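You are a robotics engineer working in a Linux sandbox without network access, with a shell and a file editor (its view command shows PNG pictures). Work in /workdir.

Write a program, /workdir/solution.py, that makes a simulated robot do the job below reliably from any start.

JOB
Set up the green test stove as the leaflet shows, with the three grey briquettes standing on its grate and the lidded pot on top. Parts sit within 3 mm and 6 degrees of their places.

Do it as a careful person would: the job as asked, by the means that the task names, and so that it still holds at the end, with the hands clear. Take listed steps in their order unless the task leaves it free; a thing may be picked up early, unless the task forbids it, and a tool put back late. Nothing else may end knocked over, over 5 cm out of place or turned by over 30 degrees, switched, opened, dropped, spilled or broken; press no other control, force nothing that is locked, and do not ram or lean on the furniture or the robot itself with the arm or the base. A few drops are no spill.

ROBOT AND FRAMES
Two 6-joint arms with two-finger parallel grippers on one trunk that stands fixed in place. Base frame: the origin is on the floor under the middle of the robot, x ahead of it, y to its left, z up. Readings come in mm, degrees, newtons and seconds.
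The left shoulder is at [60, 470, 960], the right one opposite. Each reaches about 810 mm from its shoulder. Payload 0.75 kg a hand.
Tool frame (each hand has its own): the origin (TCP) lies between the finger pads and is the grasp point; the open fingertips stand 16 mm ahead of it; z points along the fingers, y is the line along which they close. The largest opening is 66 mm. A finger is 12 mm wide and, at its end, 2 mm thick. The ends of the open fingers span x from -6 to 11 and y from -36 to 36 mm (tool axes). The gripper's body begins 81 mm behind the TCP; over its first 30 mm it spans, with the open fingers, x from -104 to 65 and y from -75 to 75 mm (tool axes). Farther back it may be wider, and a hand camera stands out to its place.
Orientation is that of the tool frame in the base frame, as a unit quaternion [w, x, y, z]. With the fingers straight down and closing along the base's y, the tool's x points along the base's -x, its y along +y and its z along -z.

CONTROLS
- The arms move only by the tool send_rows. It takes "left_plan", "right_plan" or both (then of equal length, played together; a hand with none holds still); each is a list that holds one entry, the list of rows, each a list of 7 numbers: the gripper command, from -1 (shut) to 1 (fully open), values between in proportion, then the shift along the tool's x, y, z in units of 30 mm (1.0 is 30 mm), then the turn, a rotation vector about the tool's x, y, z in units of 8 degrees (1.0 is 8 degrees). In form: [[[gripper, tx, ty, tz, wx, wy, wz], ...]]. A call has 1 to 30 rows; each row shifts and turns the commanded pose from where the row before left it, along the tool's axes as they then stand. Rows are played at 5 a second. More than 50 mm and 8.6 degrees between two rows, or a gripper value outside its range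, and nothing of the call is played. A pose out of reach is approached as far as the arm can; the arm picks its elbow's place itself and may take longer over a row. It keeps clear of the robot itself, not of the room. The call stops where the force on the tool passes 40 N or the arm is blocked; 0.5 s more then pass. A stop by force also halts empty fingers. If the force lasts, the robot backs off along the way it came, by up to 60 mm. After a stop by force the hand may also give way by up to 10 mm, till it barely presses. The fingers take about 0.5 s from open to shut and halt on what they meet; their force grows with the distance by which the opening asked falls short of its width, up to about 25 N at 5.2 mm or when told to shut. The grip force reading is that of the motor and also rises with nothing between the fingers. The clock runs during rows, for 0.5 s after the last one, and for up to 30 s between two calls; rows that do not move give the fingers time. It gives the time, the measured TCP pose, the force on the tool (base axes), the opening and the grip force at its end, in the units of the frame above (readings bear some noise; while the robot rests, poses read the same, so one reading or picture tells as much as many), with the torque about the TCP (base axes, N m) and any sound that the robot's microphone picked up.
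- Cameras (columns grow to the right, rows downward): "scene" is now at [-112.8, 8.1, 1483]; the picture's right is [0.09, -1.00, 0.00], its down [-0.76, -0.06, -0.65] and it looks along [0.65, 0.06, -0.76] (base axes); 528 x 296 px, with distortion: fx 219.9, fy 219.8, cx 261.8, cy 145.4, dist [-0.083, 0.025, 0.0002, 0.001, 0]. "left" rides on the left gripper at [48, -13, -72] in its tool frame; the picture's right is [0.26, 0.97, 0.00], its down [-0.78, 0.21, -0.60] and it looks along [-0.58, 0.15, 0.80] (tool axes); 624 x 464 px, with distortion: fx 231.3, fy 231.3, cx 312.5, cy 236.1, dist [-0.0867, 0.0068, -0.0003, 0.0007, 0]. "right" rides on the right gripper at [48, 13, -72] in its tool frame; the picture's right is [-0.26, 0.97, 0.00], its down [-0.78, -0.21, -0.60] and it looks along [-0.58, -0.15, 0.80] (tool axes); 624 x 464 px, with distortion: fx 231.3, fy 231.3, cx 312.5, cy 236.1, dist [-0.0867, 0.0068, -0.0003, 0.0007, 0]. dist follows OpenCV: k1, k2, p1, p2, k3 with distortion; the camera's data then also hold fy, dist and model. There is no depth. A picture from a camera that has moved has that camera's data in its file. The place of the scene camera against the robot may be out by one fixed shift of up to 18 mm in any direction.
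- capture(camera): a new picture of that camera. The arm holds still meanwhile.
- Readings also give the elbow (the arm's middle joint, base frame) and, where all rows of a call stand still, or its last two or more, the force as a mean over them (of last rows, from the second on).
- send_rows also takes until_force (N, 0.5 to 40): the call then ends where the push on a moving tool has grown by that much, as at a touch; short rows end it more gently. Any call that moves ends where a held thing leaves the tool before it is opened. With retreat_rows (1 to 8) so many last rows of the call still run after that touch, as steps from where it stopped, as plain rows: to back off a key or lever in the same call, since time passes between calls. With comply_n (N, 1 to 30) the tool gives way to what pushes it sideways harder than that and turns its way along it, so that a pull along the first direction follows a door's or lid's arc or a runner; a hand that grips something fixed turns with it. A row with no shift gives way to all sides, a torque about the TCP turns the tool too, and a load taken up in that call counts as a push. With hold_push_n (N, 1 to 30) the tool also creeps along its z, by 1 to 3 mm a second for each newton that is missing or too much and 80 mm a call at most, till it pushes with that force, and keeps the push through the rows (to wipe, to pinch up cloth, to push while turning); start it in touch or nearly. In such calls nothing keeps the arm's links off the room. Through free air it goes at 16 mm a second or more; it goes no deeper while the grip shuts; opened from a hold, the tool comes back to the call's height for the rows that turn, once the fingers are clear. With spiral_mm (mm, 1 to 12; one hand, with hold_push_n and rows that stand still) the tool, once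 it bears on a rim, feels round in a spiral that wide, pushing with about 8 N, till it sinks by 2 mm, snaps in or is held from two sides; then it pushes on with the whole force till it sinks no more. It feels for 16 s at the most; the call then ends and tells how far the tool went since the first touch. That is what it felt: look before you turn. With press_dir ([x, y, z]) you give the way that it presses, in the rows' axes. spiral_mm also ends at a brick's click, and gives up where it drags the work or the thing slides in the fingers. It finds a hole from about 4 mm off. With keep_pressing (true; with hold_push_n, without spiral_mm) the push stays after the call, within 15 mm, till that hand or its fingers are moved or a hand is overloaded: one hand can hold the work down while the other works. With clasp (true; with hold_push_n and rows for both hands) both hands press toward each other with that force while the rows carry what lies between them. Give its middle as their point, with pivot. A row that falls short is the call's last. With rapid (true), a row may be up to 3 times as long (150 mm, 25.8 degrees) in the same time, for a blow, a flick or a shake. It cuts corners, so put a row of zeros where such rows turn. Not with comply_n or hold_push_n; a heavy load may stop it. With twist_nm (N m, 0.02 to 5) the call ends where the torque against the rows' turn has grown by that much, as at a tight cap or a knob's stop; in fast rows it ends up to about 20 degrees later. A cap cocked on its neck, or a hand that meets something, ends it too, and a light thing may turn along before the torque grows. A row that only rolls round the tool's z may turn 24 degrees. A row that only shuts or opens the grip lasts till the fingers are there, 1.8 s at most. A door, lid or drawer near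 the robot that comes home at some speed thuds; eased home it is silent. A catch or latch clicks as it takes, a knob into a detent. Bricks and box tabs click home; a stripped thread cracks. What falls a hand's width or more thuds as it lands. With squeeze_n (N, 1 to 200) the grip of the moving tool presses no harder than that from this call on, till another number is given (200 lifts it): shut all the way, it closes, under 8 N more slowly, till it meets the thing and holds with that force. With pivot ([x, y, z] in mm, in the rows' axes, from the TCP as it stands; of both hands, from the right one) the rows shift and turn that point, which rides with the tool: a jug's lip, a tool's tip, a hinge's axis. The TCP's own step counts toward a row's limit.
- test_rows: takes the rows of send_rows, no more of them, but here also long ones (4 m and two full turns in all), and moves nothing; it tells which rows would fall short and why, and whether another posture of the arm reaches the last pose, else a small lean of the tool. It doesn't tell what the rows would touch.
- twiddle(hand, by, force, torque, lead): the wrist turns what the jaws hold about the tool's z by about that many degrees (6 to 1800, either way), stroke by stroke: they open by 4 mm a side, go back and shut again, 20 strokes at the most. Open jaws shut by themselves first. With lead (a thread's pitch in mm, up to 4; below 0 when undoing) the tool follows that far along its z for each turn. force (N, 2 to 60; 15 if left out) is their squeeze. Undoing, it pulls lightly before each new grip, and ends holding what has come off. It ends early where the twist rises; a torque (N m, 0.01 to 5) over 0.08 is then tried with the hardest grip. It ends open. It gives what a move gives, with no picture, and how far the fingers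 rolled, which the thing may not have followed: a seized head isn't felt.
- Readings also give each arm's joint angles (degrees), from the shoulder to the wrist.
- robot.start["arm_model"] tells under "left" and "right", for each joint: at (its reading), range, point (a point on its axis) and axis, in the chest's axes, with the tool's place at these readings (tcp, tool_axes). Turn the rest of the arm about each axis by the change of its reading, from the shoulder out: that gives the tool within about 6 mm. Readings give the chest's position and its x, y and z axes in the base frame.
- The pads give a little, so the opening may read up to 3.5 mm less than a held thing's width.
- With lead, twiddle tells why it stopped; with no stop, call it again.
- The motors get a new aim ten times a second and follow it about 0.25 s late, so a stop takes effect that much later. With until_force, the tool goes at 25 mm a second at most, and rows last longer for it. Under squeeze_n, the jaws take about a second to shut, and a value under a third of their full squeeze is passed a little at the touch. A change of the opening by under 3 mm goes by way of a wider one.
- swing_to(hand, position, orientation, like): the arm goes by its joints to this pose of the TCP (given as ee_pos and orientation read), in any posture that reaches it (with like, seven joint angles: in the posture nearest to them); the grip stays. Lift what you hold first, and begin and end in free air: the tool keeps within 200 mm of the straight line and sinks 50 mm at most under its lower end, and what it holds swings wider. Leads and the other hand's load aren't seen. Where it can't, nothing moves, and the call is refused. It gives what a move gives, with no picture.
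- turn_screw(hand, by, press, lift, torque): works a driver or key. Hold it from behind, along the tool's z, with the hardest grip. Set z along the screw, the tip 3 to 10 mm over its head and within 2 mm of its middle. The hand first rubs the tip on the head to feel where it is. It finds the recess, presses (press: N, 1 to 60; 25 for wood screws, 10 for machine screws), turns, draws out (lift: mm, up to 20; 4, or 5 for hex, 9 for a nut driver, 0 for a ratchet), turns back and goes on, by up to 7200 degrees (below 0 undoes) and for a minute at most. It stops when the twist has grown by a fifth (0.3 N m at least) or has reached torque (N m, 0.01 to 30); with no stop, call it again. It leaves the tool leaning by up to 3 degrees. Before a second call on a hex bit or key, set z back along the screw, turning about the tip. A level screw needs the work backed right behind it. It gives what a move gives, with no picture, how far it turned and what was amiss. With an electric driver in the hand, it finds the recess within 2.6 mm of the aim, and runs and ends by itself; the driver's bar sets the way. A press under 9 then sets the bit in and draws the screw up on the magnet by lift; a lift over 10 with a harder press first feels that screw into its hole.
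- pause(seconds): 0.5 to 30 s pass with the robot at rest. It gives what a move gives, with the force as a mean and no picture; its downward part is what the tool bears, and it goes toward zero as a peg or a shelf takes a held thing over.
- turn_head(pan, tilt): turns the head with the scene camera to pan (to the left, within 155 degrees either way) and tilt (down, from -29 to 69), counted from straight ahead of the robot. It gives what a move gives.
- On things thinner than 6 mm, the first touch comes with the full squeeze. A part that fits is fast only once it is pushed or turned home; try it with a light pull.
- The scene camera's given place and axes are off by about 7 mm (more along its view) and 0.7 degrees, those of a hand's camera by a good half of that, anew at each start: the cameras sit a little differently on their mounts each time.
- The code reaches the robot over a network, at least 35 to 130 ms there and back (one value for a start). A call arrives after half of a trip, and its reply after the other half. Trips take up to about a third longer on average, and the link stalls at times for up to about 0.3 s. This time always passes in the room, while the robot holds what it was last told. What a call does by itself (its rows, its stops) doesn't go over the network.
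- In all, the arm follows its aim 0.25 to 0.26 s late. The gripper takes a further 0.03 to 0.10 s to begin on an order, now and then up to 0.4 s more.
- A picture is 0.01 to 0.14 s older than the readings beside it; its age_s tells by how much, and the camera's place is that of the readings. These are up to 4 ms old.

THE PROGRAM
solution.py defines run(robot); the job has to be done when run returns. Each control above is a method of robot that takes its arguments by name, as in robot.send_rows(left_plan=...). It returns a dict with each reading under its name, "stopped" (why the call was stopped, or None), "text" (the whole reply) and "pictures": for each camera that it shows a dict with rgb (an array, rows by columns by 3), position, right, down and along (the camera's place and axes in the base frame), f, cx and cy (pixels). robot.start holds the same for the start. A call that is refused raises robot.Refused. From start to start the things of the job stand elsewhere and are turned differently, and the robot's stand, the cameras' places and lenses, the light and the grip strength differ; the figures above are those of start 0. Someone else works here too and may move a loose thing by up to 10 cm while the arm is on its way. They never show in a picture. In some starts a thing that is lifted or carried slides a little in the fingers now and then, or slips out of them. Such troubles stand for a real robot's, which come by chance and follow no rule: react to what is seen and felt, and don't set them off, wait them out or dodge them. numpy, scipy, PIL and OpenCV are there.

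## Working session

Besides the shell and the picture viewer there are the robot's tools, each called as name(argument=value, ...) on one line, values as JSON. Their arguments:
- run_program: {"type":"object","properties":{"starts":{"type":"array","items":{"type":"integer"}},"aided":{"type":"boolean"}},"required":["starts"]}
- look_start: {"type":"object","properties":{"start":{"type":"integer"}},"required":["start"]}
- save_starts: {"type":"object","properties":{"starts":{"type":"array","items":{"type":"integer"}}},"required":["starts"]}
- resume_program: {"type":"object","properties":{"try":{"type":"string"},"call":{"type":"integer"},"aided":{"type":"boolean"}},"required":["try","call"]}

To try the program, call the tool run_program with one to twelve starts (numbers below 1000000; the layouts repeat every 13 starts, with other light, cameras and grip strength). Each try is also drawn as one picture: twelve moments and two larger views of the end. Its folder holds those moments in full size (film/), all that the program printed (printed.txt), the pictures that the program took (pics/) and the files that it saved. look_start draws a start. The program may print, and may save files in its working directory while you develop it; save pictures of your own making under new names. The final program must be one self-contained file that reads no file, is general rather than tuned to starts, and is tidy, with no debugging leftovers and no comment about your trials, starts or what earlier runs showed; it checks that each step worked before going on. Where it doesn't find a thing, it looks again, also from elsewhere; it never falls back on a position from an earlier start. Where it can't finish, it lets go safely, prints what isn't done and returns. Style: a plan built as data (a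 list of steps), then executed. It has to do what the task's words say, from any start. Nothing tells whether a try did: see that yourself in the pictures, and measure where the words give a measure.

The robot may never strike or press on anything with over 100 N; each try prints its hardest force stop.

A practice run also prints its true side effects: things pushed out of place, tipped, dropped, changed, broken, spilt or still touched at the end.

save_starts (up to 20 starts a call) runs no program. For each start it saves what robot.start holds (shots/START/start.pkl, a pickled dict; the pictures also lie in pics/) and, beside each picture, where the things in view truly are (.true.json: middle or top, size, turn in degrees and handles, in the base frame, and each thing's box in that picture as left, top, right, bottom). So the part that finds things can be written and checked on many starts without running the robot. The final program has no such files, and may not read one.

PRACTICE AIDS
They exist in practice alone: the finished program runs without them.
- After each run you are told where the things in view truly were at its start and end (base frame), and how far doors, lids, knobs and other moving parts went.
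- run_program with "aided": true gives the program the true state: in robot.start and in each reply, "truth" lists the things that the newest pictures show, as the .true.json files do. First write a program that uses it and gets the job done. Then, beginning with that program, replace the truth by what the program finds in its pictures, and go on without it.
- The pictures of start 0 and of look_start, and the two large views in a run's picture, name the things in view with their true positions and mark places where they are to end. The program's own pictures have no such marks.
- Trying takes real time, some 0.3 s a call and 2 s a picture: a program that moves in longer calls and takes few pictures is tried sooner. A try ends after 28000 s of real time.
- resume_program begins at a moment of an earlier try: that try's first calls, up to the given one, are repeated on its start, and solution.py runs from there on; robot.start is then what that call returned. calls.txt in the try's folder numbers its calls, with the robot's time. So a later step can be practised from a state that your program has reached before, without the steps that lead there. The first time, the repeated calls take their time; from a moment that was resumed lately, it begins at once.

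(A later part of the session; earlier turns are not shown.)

```bash
cd /workdir && cat dev/p4_kin.py dev/p5_arm.py
```

```text
# ---------------------------------------------------------------- the arm's geometry

UPPER, CRANK, FORE, WRIST = 300.0, 59.5, 300.0, 199.7
SHOULDER = {"left": np.array([60.0, 470.0, 960.0]), "right": np.array([60.0, -470.0, 960.0])}
JOINT_LOW = np.array([-170, -95, 24, -150, 10, -170])
JOINT_HIGH = np.array([170, 71.3, 165, 150, 120, 170])
STRETCHED = 60.0        # with the elbow straighter than this, the joints' friction reads as a large force


def turns(axis, degrees, offset=(0, 0, 0)):
    """Poses turned about y or z by an angle or by each of an array of angles."""
    c, s = np.cos(np.radians(degrees)), np.sin(np.radians(degrees))
    a, b = (0, 1) if axis == "z" else (2, 0)
    T = np.tile(pose(offset), np.shape(degrees) + (1, 1))
    T[..., a, a], T[..., a, b], T[..., b, a], T[..., b, b] = c, -s, s, c
    return T


def links(side, q):
    """The frames after each joint, the last of them at the TCP."""
    T, frames = pose(SHOULDER[side]), []
    offsets = [(0, 0, 0), (0, 0, 0), (CRANK, 0, UPPER), (0, 0, FORE), (0, 0, 0), (0, 0, WRIST)]
    for axis, angle, offset in zip("zyyzyz", np.moveaxis(q, -1, 0), offsets):
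        T = T @ turns(axis, angle, offset)
        frames.append(T)
    return frames


def joints(side, T):
    """The joint angles (elbow up) for a pose or a stack of poses; NaN where it is out of reach."""
    R = T[..., :3, :3]
    w = T[..., :3, 3] - WRIST * R[..., :, 2] - SHOULDER[side]
    out, upper, crank = np.hypot(w[..., 0], w[..., 1]), math.hypot(UPPER, CRANK), math.atan2(CRANK, UPPER)
    cos = (out ** 2 + w[..., 2] ** 2 - upper ** 2 - FORE ** 2) / (2 * upper * FORE)
    bend = np.arccos(np.where(np.abs(cos) <= 1, cos, np.nan))
    lean = np.arctan2(out, w[..., 2]) - np.arctan2(FORE * np.sin(bend), upper + FORE * np.cos(bend))
    q1, q2, q3 = np.degrees([np.arctan2(w[..., 1], w[..., 0]), lean - crank, bend + crank])
    W = np.swapaxes(turns("z", q1) @ turns("y", q2 + q3), -1, -2)[..., :3, :3] @ R
    wrist = np.degrees([np.arctan2(W[..., 1, 2], W[..., 0, 2]), np.arccos(np.clip(W[..., 2, 2], -1, 1)),
                        np.arctan2(W[..., 2, 1], -W[..., 2, 0])])
    return np.stack([q1, q2, q3, *wrist], -1)


def strain(q):
    """A cost that grows as joints near their limits and the arm stretches, and is infinite out of reach."""
    room = np.nan_to_num(np.minimum(q - JOINT_LOW, JOINT_HIGH - q), nan=-1)
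    cost = 3 * (np.maximum(1 - room / (20, 18, 22, 60, 20, 50), 0) ** 2).sum(-1) + ((q[..., 3] / 90) ** 2 + (q[..., 5] / 250) ** 2)
    return np.where(room.min(-1) > 2, cost + (np.maximum(STRETCHED - q[..., 2], 0) / 12) ** 2, np.inf)


def pointing(heading, pitch=0.0):
    """Fingers down, then leant by pitch so that they point toward the heading; they close across it."""
    return rot("z", heading) @ rot("y", -pitch) @ np.diag([-1.0, 1.0, -1.0])


# ---------------------------------------------------------------- driving an arm

WEIGHTS = np.array([0.00166, 0.00127, 0.0009])      # at elbow, wrist and TCP: degrees of shoulder sag per mm of lever
LOADS = {"pan": 0.0005, "grate": 0.001, "briquette": 0.0003, "ring": 0.001, "rest": 0.0003, "pot": 0.0005, "lid": 0.0003}
SOFTNESS = np.array([0, 1, 0.7, 3.0, 2.0, 0])      # of each joint, against the shoulder
FRICTION = np.array([0.13, 0.42, 0.29, 0.1, 0.1, 0.16])    # degrees by which each joint trails its command
SLIP = 0.12                                                 # degrees of motion over which that builds up


class Trouble(Exception):
    """A move did not go as meant; the step is taken up again from what can be seen."""


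class Stopped(Trouble):
    """The robot cut a move short."""


def eased(n):
    t = np.arange(1, n + 1) / n
    return t * t * (3 - 2 * t)


class Arm:
    """One arm: where it truly is for given readings, and what to command so that it gets to given readings."""

    DOUBT = (0.7, 0.7, 0.7, 3.5, 3, 3.5, 6, 6, 3, 2, 2, 2, 0.25, 0.25, 0.25)

    def __init__(self, robot, side):
        self.robot, self.side = robot, side
        self.error = np.zeros(15)               # joint zeros, shift of the base, twist of the camera on its mount
        self.nominal = inv(self.reading(robot.start)) @ View(robot.start["pictures"][side]).T
        self.checks = 3                         # pictures in which the fingers are yet to be fitted
        self.aim = None                         # the commanded pose, where it is known
        self.lean, self.trim = np.zeros(6), np.zeros(6)
        self.grip, self.travel = 1.0, 0.0
        self.load, self.hold = None, None       # the thing held, and its pose as the camera has it
        self.width, self.dropped = 0.0, False   # the opening at which it was gripped, and whether it has slipped out
        self.awkward = False                    # whether it would not go in as it is held
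        self.trail = []                         # joint angles on the way into a tight place
        self.note(robot.start)

    def reading(self, reply):
        w, x, y, z = reply[self.side + "_orientation"]
        return pose(reply[self.side + "_ee_pos"], Rotation.from_quat([x, y, z, w]).as_matrix())

    def note(self, reply):
        self.q = joints(self.side, self.reading(reply))
        self.opening = reply[self.side + "_opening"]

    def correct(self, step):
        self.error = self.error + step

    def tool(self, error=None):
        """The true pose of the TCP."""
        error = self.error if error is None else error
        return shifted(links(self.side, self.q + error[:6])[-1], error[6:9])

    def frames(self, q):
        """The true poses of the links for joint readings or a stack of them."""
        return [shifted(T, self.error[6:9]) for T in links(self.side, q + self.error[:6])]

    def camera(self, error=None):
        error = self.error if error is None else error
        return self.tool(error) @ nudged(self.nominal, error[9:])

    def grasp(self):
        """The pose of the load in the tool's frame."""
        return nudged(self.nominal, self.error[9:]) @ self.hold

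    def slope(self, of):
        """How the pose of the tool or the camera changes with each of the arm's errors."""
        here = of()
        return np.array([gap(here, of(self.error + 0.01 * e)) / 0.01 for e in np.eye(15)]).T

    def solve(self, T):
        """The joint readings at which the TCP truly has this pose (or stack of poses)."""
        return joints(self.side, shifted(T, -self.error[6:9])) - self.error[:6]

    def command(self, q):
        """The pose to ask for so that the joints come to q in spite of gravity and friction."""
        frames = np.array(links(self.side, q))
        weights, centres, sag = WEIGHTS, frames[[2, 4, 5], :3, 3], np.zeros(6)
        if self.load:
            weights, centres = np.r_[weights, LOADS[self.load.kind]], np.r_[centres, apply(frames[5] @ self.grasp(), [(0, 0, 20)])]
        for j, column in ((1, 1), (2, 1), (3, 2), (4, 1)):
            moment = np.cross(centres - frames[j, :3, 3], (0, 0, -1)) @ frames[j, :3, column]
            sag[j] = SOFTNESS[j] * (weights * moment)[(j > 1) + (j > 2):].sum()
        band = FRICTION + 0.52 * np.abs(sag) * (0, 1, 0, 0, 0, 0)
        return links(self.side, q - sag + band * self.lean + self.trim)[-1]

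    def sync(self):
        self.lean = np.zeros(6)
        self.aim = self.command(self.q)
        x, y, z, w = Rotation.from_matrix(self.aim[:3, :3]).as_quat().tolist()
        try:
            self.note(self.robot.swing_to(hand=self.side, position=self.aim[:3, 3].tolist(), orientation=[w, x, y, z]))
        except self.robot.Refused:
            self.aim = links(self.side, self.q)[-1]

    def play(self, poses):
        """Sends rows that lead the commanded pose through these poses."""
        rows = []
        for T in poses:
            whole = gap(self.aim, T)
            parts = max(1, math.ceil(norm(whole[:3]) / 45), math.ceil(norm(whole[3:]) / 8))
            for _ in range(parts):
                R = self.aim[:3, :3].T
                rows.append([self.grip, *(R @ whole[:3] / parts / 30).tolist(), *(R @ whole[3:] / parts / 8).tolist()])
                self.aim = nudged(self.aim, whole / parts)
        for first in range(0, len(rows), 30):
            try:
                reply = self.robot.send_rows(**{self.side + "_plan": [rows[first:first + 30]]})
                self.note(reply)
            except self.robot.Refused as refusal:
                reply = {"stopped": str(refusal)}
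            self.dropped = bool(self.load) and (self.opening < 0.5 * self.width or "left the tool" in str(reply["stopped"]))
            if reply["stopped"] or self.dropped:
                self.aim = None
                if self.dropped:
                    raise Trouble(f"the {self.load.kind} slipped out")
                raise Stopped(f"the {self.side} arm {reply['stopped']}")

    def lead(self, start, path):
        """Leads the joints' aim from a start along a path."""
        if not np.isfinite(path).all():
            raise Trouble(f"the way leads out of the {self.side} arm's reach")
        if self.aim is None:
            self.sync()
        path, poses = np.r_[[start], path], []
        for i in range(int(len(path) == 2), len(path)):
            ahead = path[min(i + 2, len(path) - 1)] - path[max(i - 1, 0)]
            self.lean = np.clip(ahead / SLIP + self.lean * (len(path) > 2), -1, 1)
            poses.append(self.command(path[i]))
        self.lean[1] = 0                        # else the shoulder creeps on
        self.travel += np.abs(np.diff(path, axis=0)).max(1).sum()
        self.play(poses + [poses[-1], self.command(path[-1])])

    def follow(self, path, free=True):
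        """Goes along a path, and on after a stop that mere friction explains. What is missed in free air trims later commands."""
        for left in (2, 1, 0):
            try:
                self.lead(self.q, path)
                break
            except Stopped:
                if not left or self.q[2] > STRETCHED:
                    raise
                path = path[np.abs(path - self.q).max(1).argmin():]
        if free:
            self.trim = np.clip(self.trim + 0.2 * np.clip(path[-1] - self.q, -0.6, 0.6), -1.5, 1.5)

    def line(self, T, step=20.0, start=None):
        """Joint angles along the straight way to a pose, with a soft start and end."""
        start = self.tool() if start is None else start
        whole = gap(start, T)
        n = max(2, math.ceil(1.5 * max(norm(whole[:3]), 4 * norm(whole[3:])) / step))
        return self.solve(nudged(start, eased(n)[:, None] * whole))

    def arc(self, q, start=None):
        """Joint angles that change evenly up to q, with a soft start and end."""
        start = self.q if start is None else start
        n = max(2, math.ceil(1.5 * np.abs((q - start) / (4, 4, 5, 7, 7, 8)).max()))
        return start + eased(n)[:, None] * (q - start)

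    def settle(self, T, within, point=(0, 0, 0), tries=4):
        """Goes to a pose and corrects till a point of the tool lies sideways within so many mm of its aim."""
        for _ in range(tries):
            far = norm(gap(self.tool(), T)) > 4
            if not far and norm((apply(self.tool(), point) - apply(T, point)) * (1, 1, 0.5)) < within:
                break
            self.follow(self.line(T, 12) if far else self.solve(T)[None])

    def back_out(self, keep=0):
        """Retraces the way into a tight place, up to its stop of this number."""
        stops, self.trail = [self.q, *self.trail[keep:][::-1]], self.trail[:keep]
        if len(stops) > 1:
            self.follow(np.concatenate([self.arc(b, a) for a, b in zip(stops, stops[1:])]), False)

    def relax(self):
        """The command that leaves the joints at rest where they are."""
        if self.aim is None:
            self.sync()
        self.lean = np.zeros(6)
        return self.command(self.q)

    def jaws(self, opening):
        rest = self.relax()
        self.play([rest])
        self.grip = float(np.clip(opening / 33 - 1, -1, 1))
        self.play([rest] * 3)
```

```bash
cd /workdir && cat dev/p6_world.py
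```

```text
# ---------------------------------------------------------------- what is where

# For each kind: how many there are, its colour family, the radius and height of that patch of colour,
# the turn after which it looks the same (0: any) and the least score at which a sighting is believed.
Look = namedtuple("Look", "count family radius height period least")
LOOKS = {"stove": Look(1, "green", 75, 50, 360, 0.25), "leaflet": Look(1, "pale", 170, 130, 360, 0.26),
         "ring": Look(1, "clay", 65, 55, 120, 0.22), "pan": Look(1, "pale", 42, 22, 360, 0.33),
         "lid": Look(1, "pale", 55, 10, 0, 0.38), "pot": Look(1, "pale", 50, 55, 180, 0.33),
         "grate": Look(1, "dark", 50, 8, 0, 0.4), "briquette": Look(3, "dark", 24, 35, 0, 0.42),
         "rest": Look(3, "dark", 16, 22, 180, 0.42)}
ON_TABLE = (15, 15, 0.3, 0.1, 0.1, 10)          # doubts: mm and degrees
PUT_DOWN = (1.5, 1.5, 0.5, 0.3, 0.3, 2)
SLID = np.array([3, 1, 3, 3, 8, 3])             # between the pads, in the tool's axes
ASTRAY = np.array([7, 7, 6, 8, 8, 8])
FALLEN = {"briquette": [pose((-33, 0, 17.7), rot("y", 90))], "rest": [pose((0, 20, 7.9), rot("x", 90))]}
CAMERA_NOISE = (0.2, 0.2, 0.2, 0.08, 0.08, 0.08)
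SURE = 28.0                                     # the lead in evidence that settles a yaw
CELL = 5.0
FIELD = np.stack(np.meshgrid(np.arange(130, 900, CELL), np.arange(-560, 860, CELL), indexing="ij"), -1)


def spread(pivot, doubt, T):
    """The covariance of a pose's twist, given doubts along and about the axes of a pivot that carries it."""
    A = np.array([gap(T, pivot @ nudged(np.eye(4), 0.01 * e) @ inv(pivot) @ T) / 0.01 for e in np.diag(doubt)])
    return A.T @ A


class Head:
    """The scene camera, with the error of its given pose."""

    DOUBT = (12, 12, 12, 0.7, 0.7, 0.7)
    side, load = "scene", None

    def __init__(self):
        self.given, self.error = np.eye(4), np.zeros(6)

    def correct(self, step):
        self.error = self.error + step

    def camera(self):
        return nudged(self.given, self.error)

    def slope(self, of):
        return np.eye(6)


class World:
    """The things' poses and the errors of arms and cameras, with their joint covariance."""

    def __init__(self, robot):
        self.robot, self.things = robot, []
        self.upset = set()                      # the kinds of which one may have fallen over
        self.P, self.rows = np.zeros((0, 0)), {}
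        self.head = Head()
        self.arms = [Arm(robot, side) for side in ("left", "right")]
        for eye in (self.head, *self.arms):
            self.reset(eye, eye.DOUBT)

    def reset(self, owner, doubt):
        if owner not in self.rows:
            self.rows[owner] = len(self.P) + np.arange(len(doubt))
            self.P = np.pad(self.P, (0, len(doubt)))
        rows = self.rows[owner]
        self.P[rows], self.P[:, rows] = 0, 0
        self.loosen(owner, doubt)

    def loosen(self, owner, doubt):
        rows = self.rows[owner][:len(doubt)]
        self.P[rows, rows] += np.square(doubt)

    def jolt(self, bodies, mm, degrees):
        """Allows for a common slide and turn of some bodies about the first of them."""
        A = np.zeros((len(self.P), 3))
        for body in bodies:
            x, y = np.radians(body.T[:2, 3] - bodies[0].T[:2, 3])
            A[self.rows[body][[0, 1, 5]]] = [(1, 0, -y), (0, 1, x), (0, 0, 1)]
        self.P += A * np.square([mm, mm, degrees]) @ A.T

    def assembly(self):
        return [b for b in self.things if b.kind == "stove"] + [b for b in self.things if b.step]

    def doubt(self, owner):
        return np.sqrt(np.diag(self.P)[self.rows[owner]])

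    def prior(self, eye, bodies):
        """How the twists of some bodies and of a camera follow from the errors, and their covariance."""
        A, noise = np.zeros((6 * len(bodies) + 6, len(self.P))), []
        for i, body in enumerate(bodies):
            if body.kind == "fingers":
                A[6 * i:6 * i + 6, self.rows[eye]] = eye.slope(eye.tool)
            else:
                A[6 * i:6 * i + 6, self.rows[body]] = np.eye(6)
            blur = body.mesh.rough * (0.4 + 0.004 * norm(body.T[:3, 3] - eye.camera()[:3, 3]))
            noise += (blur,) * 3 + (0.3, 0.3, 1.2 * blur)
        A[-6:, self.rows[eye]] = eye.slope(eye.camera)
        return A, A @ self.P @ A.T + np.diag(np.square(noise + list(CAMERA_NOISE)))

    def fuse(self, eye, view, bodies, least=0.45, learn=True):
        """Fits bodies in a picture and corrects all errors by those that match. Gives these bodies."""
        homes, start = {b: b.T for b in [*self.things, *bodies]}, view.T
        while bodies:
            A, S = self.prior(eye, bodies)
            after = view.fit(bodies, self.things, S)
            moved = np.concatenate([gap(homes[b], b.T) for b in bodies] + [gap(eye.camera(), view.T)])
            good = [b for b in bodies if b.match > least and b.seen > 12]
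            for body, T in homes.items():
                body.T = T
            if good == bodies:
                gain = np.linalg.solve(S, A @ self.P).T
                step = gain @ moved
                for owner, rows in self.rows.items():
                    owner.correct(step[rows])
                if learn:
                    self.P -= gain @ (S - after) @ gain.T
                    self.P = (self.P + self.P.T) / 2
                break
            bodies, view.T = good, start
        view.T = eye.camera()
        self.carry()
        return bodies

    def carry(self):
        for arm in self.arms:
            if arm.load:
                arm.load.T = arm.camera() @ arm.hold

    def picture(self, eye):
        """A new picture, with the camera where it is believed to be and the hand masked out."""
        view = View(self.robot.capture(camera=eye.side)["pictures"][eye.side])
        if eye is self.head:
            eye.given = view.T
        else:
            eye.q = joints(eye.side, view.T @ inv(eye.nominal))
            self.loosen(eye, 0.012 * math.sqrt(eye.travel) * np.array([0.4, 0.5, 0.5, 1, 1, 1]))
            eye.travel = 0.0
            view.T = eye.camera()
            self.carry()
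            if eye.checks and eye.opening > 60:
                eye.checks -= 1
                self.fuse(eye, view, [Body("fingers", eye.tool(), finger_mesh(eye.opening, FINGER[:3]))], 0.3)
            view.free[view.silhouette(hand_mesh(eye.opening), eye.tool(), 4)] = 0
        view.T = eye.camera()
        return view

    def look(self, eye):
        """Takes a picture and learns from it. Gives the picture and the things that were where they should be."""
        view = self.picture(eye)
        for body in self.things:
            body.match, body.seen = 0.0, 0
        if eye.load:
            eye.load.lost = not self.refit(view, eye.load, eye.tool(), SLID)
            eye.hold = inv(view.T) @ eye.load.T
        near = [b for b in self.things if not b.held and (eye is self.head or norm(b.T[:3, 3] - view.T[:3, 3]) < 520)]
        edges = [e for e in view.edges(near, self.things) if len(e.points) > 15]
        shown = [e.body for e in edges]
        if edges and min(view.leeway(e, self.prior(eye, [e.body])[1]) for e in edges) > 4:
            view.T = inv(view.search(shown, self.things, view.T, self.prior(eye, [])[1])) @ view.T
            self.fuse(eye, view, shown, learn=False)
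        if any(b.votes is not None for b in shown):
            for body in self.fuse(eye, view, shown, 0.35, learn=False):
                if body.votes is not None:
                    self.vote(view, body)
        return view, self.fuse(eye, view, shown)

    def refit(self, view, body, pivot, doubt):
        """Seeks a body round its pose and moves it if it then suits the picture clearly better. Tells whether it suits."""
        view.rate([body], self.things)
        home, camera, seen = body.T, view.T, body.seen
        best = (max(body.match + 0.25 * body.mesh.rough, 0.52), home)
        for width in (0, 1, 2.5) if body.match < 0.8 and seen > 12 else ():
            body.T = home
            if width:
                body.T = view.search([body], self.things, pivot, spread(pivot, width * doubt, pivot)) @ home
            view.fit([body], self.things, block_diag(spread(pivot, 0.4 * doubt, body.T), 1e-6 * np.eye(6)))
            view.T = camera
            unlikely = 0.025 * norm(gap(np.eye(4), inv(pivot) @ body.T @ inv(home) @ pivot) / doubt) ** 2
            best = max(best, (body.match * (body.seen > 0.5 * seen) - unlikely, body.T), key=lambda entry: entry[0])
        body.T = best[1]
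        view.rate([body], self.things)
        return body.match > 0.4 or seen <= 12

    def vote(self, view, body):
        """Turns a nearly round thing to the yaw that all pictures so far speak for."""
        period = LOOKS[body.kind].period
        yaws = np.arange(0, period, 2.5)
        body.votes = 0.7 * body.votes + view.evidence(body, self.things, yaws)
        best = yaws[body.votes.argmax()]
        body.T = nudged(body.T, (0, 0, 0, 0, 0, wrap(best - yaw_of(body.T), period)))
        self.loosen(body, (0, 0, 0, 0, 0, 3))
        if body.votes.max() > body.votes[np.abs(wrap(yaws - best, period)) > 10].max() + SURE:
            body.votes = None

    def sightings(self, view, kind, others):
        """Poses at which a kind of thing seems to be on the table, best first."""
        look, colours = LOOKS[kind], view.colours()
        stances = [np.eye(4), *FALLEN.get(kind, [])[:kind in self.upset]]
        unexplained = colours[look.family].copy()
        for body in others:
            unexplained &= ~view.silhouette(body.mesh, body.T, 1)
        rays = view.rays(np.dstack([FIELD, np.full(FIELD.shape[:2], TABLE_Z + look.height)]))
        shown = view.shows(rays)
        patch, table = (view.sample(m.astype(np.float32), rays) * shown for m in (unexplained, colours["table"]))
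        narrow, wide = 0.65 * look.radius / CELL, 1.4 * look.radius / CELL + 2
        blob = cv2.GaussianBlur(patch, (0, 0), narrow) - cv2.GaussianBlur(patch, (0, 0), wide)
        blob *= np.minimum(cv2.GaussianBlur(table, (0, 0), wide) / (0.45 - look.radius / 500), 1) ** 2
        found = []
        for _ in range(4 * look.count + 1):
            if blob.max() < 0.02:
                break
            x, y = FIELD[np.unravel_index(blob.argmax(), blob.shape)]
            blob *= np.linalg.norm(FIELD - (x, y), axis=2) > 1.3 * look.radius
            for stance in stances:
                body = Body(kind, flat(x, y, TABLE_Z) @ stance)
                period = look.period if stance[2, 2] > 0.99 else 360
                body.T = view.scan(body, others, 12 + 0.5 * look.radius, np.arange(0, period or 1, min(15, 700 / look.radius)))[1]
                camera = view.T
                view.fit([body], others, np.diag(np.square([4, 4, 0.3, 0.1, 0.1, 6, 0.3, 0.3, 2, 0.1, 0.1, 0.1])))
                view.T = camera
                edge = view.edges([body], others)[0]
                whole = len(view.edges([body], anywhere=True)[0].points)
                if len(edge.points) > max(12, 0.4 * whole):
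                    found.append((body.match * view.scores(edge, body.T[None], 1)[0], body.T))
        return [T for score, T in sorted(found, key=lambda entry: -entry[0]) if score > look.least]

    def of_kind(self, kind):
        return [b for b in self.things if b.kind == kind]

    def lies_about(self, body):
        """Whether a body is a part that is on the table, and not in or on the stove."""
        return (body.kind not in ("stove", "leaflet") and not body.held and body.T[2, 3] < TABLE_Z + 25
                and all(norm(body.T[:3, 3] - stove.T[:3, 3]) > 85 for stove in self.of_kind("stove")))

    def missing(self):
        return [kind for kind, look in LOOKS.items() if len(self.of_kind(kind)) < look.count]

    def forget(self, body):
        self.things.remove(body)
        self.upset.add(body.kind)

    def census(self, view, kinds=tuple(LOOKS)):
        """Adds the things that are missing, as far as a picture shows them."""
        for kind in [k for k in self.missing() if k in kinds]:
            for T in self.sightings(view, kind, self.things):
                middles = [apply(b.T, (0, 0, 20)) for b in self.things]
                if kind in self.missing() and all(norm(middle - apply(T, (0, 0, 20))) > 22 for middle in middles):
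                    body = Body(kind, T)
                    self.things.append(body)
                    self.reset(body, ON_TABLE)
                    if kind in ("stove", "ring", "pot"):
                        body.votes = 0.0
                        self.vote(view, body)

    def relocate(self, eye, view):
        """Seeks the stove, with all that is on it, far round its old place."""
        group = self.assembly()
        homes = [b.T for b in group]
        motion = view.search(group, self.things, group[0].T, np.diag(np.square((45, 45, 0, 0, 0, 12))))
        for body in group:
            body.T = motion @ body.T
        self.jolt(group, 5, 8)
        group[0].lost = group[0] not in self.fuse(eye, view, group, 0.5)
        for body, home in zip(group, homes):
            body.T = home if group[0].lost else body.T

    def bare(self, view):
        """For each cell of the field: how far the table reaches round it with nothing on it but known parts."""
        table = view.colours()["table"]
        for body in self.things:
            if body.kind != "leaflet":
                table |= view.silhouette(body.mesh, body.T, 2)
        rays = view.rays(np.dstack([FIELD, np.full(FIELD.shape[:2], TABLE_Z)]))
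        table = (view.sample(table.astype(np.float32), rays) > 0.4) & view.shows(rays)
        table = cv2.morphologyEx(np.pad(table, 6).astype(np.uint8), cv2.MORPH_CLOSE, np.ones((4, 4), np.uint8))
        table &= np.roll(table, 6, 0)           # the table's front face has the colour of its top
        return CELL * cv2.distanceTransform(table, cv2.DIST_L2, 5)[6:-6, 6:-6]
```

```bash
cd /workdir && cat dev/p7_clear.py
```

```text
# ---------------------------------------------------------------- keeping clear

def tube(r0, r1, z0, z1):
    """The distance of points from an upright tube, or a cylinder if r0 is 0."""
    r0 = r0 or -r1
    return lambda p: outside(np.abs(np.stack([np.hypot(p[:, 0], p[:, 1]) - (r0 + r1) / 2, p[:, 2] - (z0 + z1) / 2], 1))
                             - ((r1 - r0) / 2, (z1 - z0) / 2))


def box(low, high, T=np.eye(4)):
    """The distance of points from a box."""
    return lambda p: outside(np.abs(apply(inv(T), p) - np.add(low, high) / 2) - np.subtract(high, low) / 2)


def outside(excess):
    return np.linalg.norm(np.maximum(excess, 0), axis=1) + np.minimum(excess.max(1), 0)


SOLIDS = {
    "stove": [tube(53.4, 75, 0, RIM_Z + 1), tube(0, 75, 0, LEDGE_Z)],
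    "ring": [tube(55.6, 65.3, 0, RING_H)],
    "pot": [tube(55, 57, 0, POT_H), tube(0, 57, 0, 3), box((56, -15, 41), (76.5, 15, 48.5)), box((-76.5, -15, 41), (-56, 15, 48.5))],
    "pan": [box((-34, -38, 0), (34, 69.5, 28.3)), box((-6.3, -70, 8), (6.3, -38, 26))],
    "grate": [tube(0, 52, 0, GRATE_T), tube(0, 6.2, 0, 47.3)],
    "briquette": [tube(0, 17.7, 0, 66)],
    "rest": [box((-19, -8, 20), (19, 8, REST_H)), box((-14.5, -8, 0), (14.5, 8, 20))],
    "lid": [tube(0, 59, 0, 10), tube(0, 35, 0, 15), tube(0, 12, 0, 37)],
    "leaflet": [box((-6, -214, 0), (12, 214, 313), pose((-96.5, 0, 0), rot("y", 30.2))), box((-100, -214, 0), (100, 214, 4)),
                box((RIDGE_X, -214, 0), (100, 214, 235))],
}


def skin(quads, spacing, margin):
    """Balls (x, y, z, radius) spread over some quads."""
    points = []
    for a, b, c, d in quads:
        u, v = (np.linspace(0, 1, 2 + int(max(norm(e), norm(f)) / spacing * 2)) for e, f in ((b - a, c - d), (d - a, c - b)))
        points.append(np.linspace(a + np.outer(u, b - a), d + np.outer(u, c - d), len(v)).reshape(-1, 3))
    points = np.concatenate(points)
    points = points[np.unique(np.round(points / spacing), axis=0, return_index=True)[1]]
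    return np.c_[points, np.full(len(points), margin)]


BALLS = {kind: skin(mesh.quads, 14, 4) for kind, mesh in MESH.items() if kind != "leaflet"}
FINGER_BALLS = np.array([(x, y, z, 1.5 + (16 - z) / 30) for upper, lower in zip(FINGER, FINGER[1:])
                         for z, a, b, inner, outer in np.linspace(upper, lower, 1 + int((upper[0] - lower[0]) / 7), endpoint=False)
                         for x in np.linspace(a, b, 4) for y in (inner, outer)])
BODY_BALLS = np.r_[skin(Mesh(block(-28, 28, -75, 75, -115, -81, IRON), block(28, 65, -32, 32, -100, -70, IRON),
                             block(-110, -28, -40, 40, -165, -95, IRON)).quads, 17, 10),
                   [(0, 0, z, 48) for z in (-130, -155, -180, -205)]]
FOREARM_BALLS = np.array([(0, 0, z, 48) for z in range(-270, 1, 27)])


def placed(balls, T):
    """Balls carried to a pose or to each pose of a stack, as one list."""
    centres = apply(T, balls[:, :3]).reshape(-1, 3)
    return np.c_[centres, np.resize(balls[:, 3], len(centres))]


def arm_balls(arm, q, opening):
    frames, finger = arm.frames(q), FINGER_BALLS + (0, opening / 2, 0, 0)
    return np.r_[placed(np.r_[finger, finger * (1, -1, 1, 1), BODY_BALLS], frames[5]), placed(FOREARM_BALLS, frames[3])]


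def room(balls, kind, T):
    """The least gap, up to 40 mm, between some balls and a thing."""
    size = 340 if kind == "leaflet" else 105
    near = balls[((balls[:, :3] - T[:3, 3]) ** 2).sum(1) < (balls[:, 3] + size + 40) ** 2]
    local = apply(inv(T), near[:, :3])
    return min((solid(local) - near[:, 3]).min(initial=40) for solid in SOLIDS[kind])


def headroom(balls):
    return (balls[:, 2] - balls[:, 3]).min() - TABLE_Z


def raised(arm, q, height):
    """Joint angles that hold the hand higher, drawn in as far as reach demands."""
    T = shifted(arm.frames(q)[5], (0, 0, height))
    inward = unit((SHOULDER[arm.side] - T[:3, 3]) * (1, 1, 0))
    options = arm.solve(nudged(T, np.outer(np.arange(0, 260, 10), np.r_[inward, 0, 0, 0])))
    fits = np.flatnonzero(np.isfinite(strain(options)) & (np.abs(options - q).max(1) < 70))
    return options[fits[0]] if len(fits) else q


def route(arm, goal, things, ready):
    """A path of joint angles to a goal that keeps the arm and its load clear of the things and the table."""
    def least_gap(q):
        balls = arm_balls(arm, q, arm.opening)
        if arm.load:
            balls = np.r_[balls, placed(BALLS[arm.load.kind], arm.frames(q)[5] @ arm.grasp())]
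        return min([headroom(balls) - 15] + [room(balls, b.kind, b.T) for b in things if not b.held])

    wanted = min(18, least_gap(arm.q) - 1.5, least_gap(goal) - 1.5)
    lifts = sorted(((a, b) for a in (0, 50, 110, 190) for b in (0, 50, 110, 190)), key=sum)
    for between in ([], [ready]):
        for first, last in lifts:
            stops = [arm.q, *[raised(arm, arm.q, first)][:first], *between, *[raised(arm, goal, last)][:last], goal]
            path = np.concatenate([arm.arc(b, a) for a, b in zip(stops, stops[1:])])
            if least_gap(np.r_[path, (path[1:] + path[:-1]) / 2]) >= wanted:
                return path
    raise Trouble(f"there is no clear way for the {arm.side} arm")


# ---------------------------------------------------------------- choosing arm and grip

Grip = namedtuple("Grip", "T width opening cost")       # the tool's pose in the thing's frame, and the jaws shut and open
Move = namedtuple("Move", "cost thing arm grip turn site blockers sweep")
PAD_X, LET_GO = 2.5, 11.0                               # the pads' middle in the tool's frame; the jaws open by this much
BLOCKED, RELAYED = 12.0, 5.0                            # costs of first setting a part aside, and of putting it down on the way


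def grips(point, heading, pitches, width, opening, easy_pitch, cost=0.0):
    return [Grip(pose(point, pointing(heading, pitch)) @ pose((-PAD_X, 0, 0)), width, opening, cost + (pitch / easy_pitch) ** 2)
            for pitch in pitches]


def wall_grips(radius, rim, angles, *details):
    """Pinches of a round wall. The farther the fingers lean, the less deep they may reach, as their roots would meet the rim."""
    depths = {-30: 12, -20: 14, -10: 15, 0: 15, 10: 15, 20: 15, 30: 14, 35: 13, 40: 11, 45: 9, 50: 7, 55: 5, 60: 2}
    return [grip._replace(T=grip.T @ pose((0, 0, -6))) for pitch, depth in depths.items() for a in angles for side in (90, -90)
            for grip in grips(rot("z", a) @ (radius, 0, rim - depth), a + side, [pitch], *details)]


GRIPS = {
    "pan": grips((0, -60, 23), 90, range(20, 56, 5), 12.6, 30, 45) + grips((0, -60, 23), 90, range(-10, 16, 5), 12.6, 30, 45, 1.5),
    "grate": grips((0, 0, 38), 0, range(-20, 51, 10), 12.4, 34, 35),
    "briquette": grips((0, 0, 54), 0, range(-20, 71, 10), 35.4, 54, 35),
    "ring": wall_grips(RING_MID, RING_H, range(112, 190, 13), 9.7, 25, 15),
    "rest": grips((0, 0, 42), 0, range(-30, 61, 10), 15.8, 34, 35) + grips((0, 0, 42), 90, range(-30, 61, 10), 38, 56, 35, 2),
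    "pot": wall_grips(56, POT_H, range(35, 146, 5), 2, 25, 22) + grips((71, 0, 51), 180, range(25, 66, 10), 30, 48, 35, 3),
    "lid": grips((0, 0, 35), 0, range(-20, 61, 10), 22, 44, 35),
}


def symmetries(kind):
    return turns("z", np.arange(0, 360, LOOKS[kind].period or 15))


def upward(*heights):
    return [flat(0, 0, z) for z in heights]


class Site:
    """A place for a thing, on the table or on another thing. The stops on the way in are poses relative to that place:
    those of the approach lie in free air, those of the insertion may touch, and the last of them lies beyond the place."""

    def __init__(self, place, base=None, step=None):
        self.place, self.base, self.step = place, base, step
        vertical = [inv(place) @ T @ place for T in upward(85, 45, 16, 2, -2.5)]
        self.way = WAYS[step.kind] if step else Way(vertical[:3], vertical[3:], 3.5, (0, 0, 0), np.inf)

    def at(self, stop=np.eye(4)):
        return (self.base.T if self.base else np.eye(4)) @ self.place @ stop


class Visit:
    """For one arm at one site of a thing: the cost of each grip at each equivalent turn, refined on demand."""

    def __init__(self, arm, thing, site, things, placing, options=None):
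        self.arm, self.kind, self.site, self.placing = arm, thing.kind, site, placing
        self.lenience = 2.0 if options else 0.0     # with the thing in hand, the margins may be used
        self.others, self.grips = [b for b in things if b is not thing], options or GRIPS[thing.kind]
        self.stops, self.checked = site.at(np.array(site.way.approach + site.way.insertion[:-1])), {}
        self.q = arm.solve(self.stops @ symmetries(self.kind)[:, None] @ np.array([g.T for g in self.grips])[:, None, None])
        self.cost = strain(self.q).max(-1) + np.where(np.abs(np.diff(self.q, axis=2)).max((2, 3)) < 45, 0, np.inf)

    def refine(self, g, k):
        """Adds the cost of nearness to other things. Loose parts in the way are noted; anything else forbids it."""
        hand = arm_balls(self.arm, self.q[g, k], self.grips[g].width + LET_GO if self.placing else self.grips[g].opening)
        both = np.r_[hand, placed(BALLS[self.kind], self.stops)] if self.placing else hand
        blockers = []
        if headroom(hand) + self.lenience < 0 or not self.placing and room(hand, self.kind, self.site.at()) < 0:
            self.cost[g, k] = np.inf
        for body in self.others:
            loose = body.kind in GRIPS and not body.step
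            space = room(both if loose or not self.site.base else hand, body.kind, body.T) + self.lenience
            blockers += [body] * bool(loose and space < 0)
            self.cost[g, k] += (4 if body.kind == "leaflet" else 1.5) * math.exp(-space / 8) if space >= 0 else BLOCKED if loose else np.inf
        self.checked[g, k] = blockers, both

    def best_turn(self, g, limit):
        """The cheapest turn for a grip, refined as far as it may cost less than the limit."""
        while True:
            k = int(self.cost[g].argmin())
            if (g, k) in self.checked or self.cost[g, k] >= limit:
                return k
            self.refine(g, k)


def best_move(thing, starts, goals, limit):
    """The cheapest move, given visits of the same arms to its start and its goal; None if it costs more than limit."""
    best = None
    for start, goal in zip(starts, goals):
        least = start.cost.min(1) + goal.cost.min(1) + [grip.cost for grip in start.grips]
        for g in np.argsort(least):
            if least[g] >= limit:
                break
            spent = start.grips[g].cost
            j = goal.best_turn(g, limit - spent - start.cost[g].min())
            spent += goal.cost[g, j]
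            i = start.best_turn(g, limit - spent)
            if spent + start.cost[g, i] < limit:
                limit, first, last = spent + start.cost[g, i], start.checked[g, i], goal.checked[g, j]
                best = Move(limit, thing, start.arm, start.grips[g], symmetries(thing.kind)[i], goal.site,
                            first[0] + last[0], np.r_[first[1], last[1]])
    return best


def held_turn(arm, site, things):
    """The best equivalent turn at which an arm can put its load at a site as it holds it, or None."""
    visit = Visit(arm, arm.load, site, things, True, [Grip(inv(arm.grasp()), arm.opening, None, 0)])
    k = visit.best_turn(0, np.inf)
    return symmetries(arm.load.kind)[k] if np.isfinite(visit.cost[0, k]) and not visit.checked[0, k][0] else None


class Planner:
    """Chooses the next move: straight to the goal, by way of a bare spot, or of a part that is in the way."""

    def __init__(self, arms, things, bare):
        self.arms, self.things, self.bare = arms, things, bare

    def visits(self, thing, site, placing):
        return [Visit(arm, thing, site, self.things, placing) for arm in self.arms]

    def spots(self, thing, near, keep_out=np.zeros((0, 4)), most=14):
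        """Sites on the bare table, nearest to a point first."""
        radius = np.linalg.norm(BALLS[thing.kind][:, :2], axis=1).max()
        cells = FIELD[self.bare > (0.6 if thing.kind == "pan" else 1) * radius + 6]
        period, count = LOOKS[thing.kind].period, 0
        while len(cells) and count < most:
            x, y = cells[np.linalg.norm(cells - near, axis=1).argmin()]
            poses = [flat(x, y, TABLE_Z, yaw) for yaw in np.arange(0, period or 1, 30)]
            poses = [T for T in poses if all(room(placed(BALLS[thing.kind], T), b.kind, b.T) > 8 for b in self.things if b is not thing)
                     and room(keep_out, thing.kind, T) > 10]
            cells = cells[np.linalg.norm(cells - (x, y), axis=1) > (30 if poses else 12)]
            count += bool(poses)
            yield from map(Site, poses)

    def relay(self, thing, goals, limit):
        """The first of two moves that bring a thing to its goal, with the cost of both."""
        starts, best = self.visits(thing, Site(thing.T), False), None
        for spot in self.spots(thing, (goals[0].site.at()[0, 3] - 130, 0)):
            second = best_move(thing, self.visits(thing, spot, False), goals, limit - RELAYED)
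            first = second and best_move(thing, starts, self.visits(thing, spot, True), limit - RELAYED - second.cost)
            if first:
                limit = first.cost + second.cost + RELAYED
                best = first._replace(cost=limit, blockers=first.blockers + second.blockers, sweep=np.r_[first.sweep, second.sweep])
        return best

    def set_down(self, arm):
        """A spot on the table for what an arm holds."""
        for spot in self.spots(arm.load, arm.load.T[:2, 3], most=40):
            if held_turn(arm, spot, self.things) is not None:
                return spot
        raise Trouble(f"there is no place to put the {arm.load.kind} down")

    def aside(self, thing, keep_out=np.zeros((0, 4)), depth=3):
        """A move that takes a thing out of the way, or first what is in its own way."""
        starts, best = self.visits(thing, Site(thing.T), False), None
        for spot in self.spots(thing, thing.T[:2, 3], keep_out):
            best = best_move(thing, starts, self.visits(thing, spot, True), best.cost - 0.3 if best else 3 * BLOCKED) or best
        return self.unblocked(best, thing, depth - 1)

    def unblocked(self, move, thing, depth):
        if not move or move.blockers and not depth:
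            raise Trouble(f"no way was found to move the {thing.kind}")
        return self.aside(move.blockers[0], move.sweep, depth) if move.blockers else move

    def next_move(self, candidates, site):
        best, goals = None, {thing: self.visits(thing, site, True) for thing in candidates}
        for thing in sorted(candidates, key=lambda b: b.T[1, 3]):
            limit = best.cost - RELAYED if best else 4 * BLOCKED
            best = best_move(thing, self.visits(thing, Site(thing.T), False), goals[thing], limit) or best
        for thing in candidates:
            if not best or best.cost > RELAYED + 3:
                best = self.relay(thing, goals[thing], best.cost if best else 4 * BLOCKED) or best
        return self.unblocked(best, candidates[0], 3)
```

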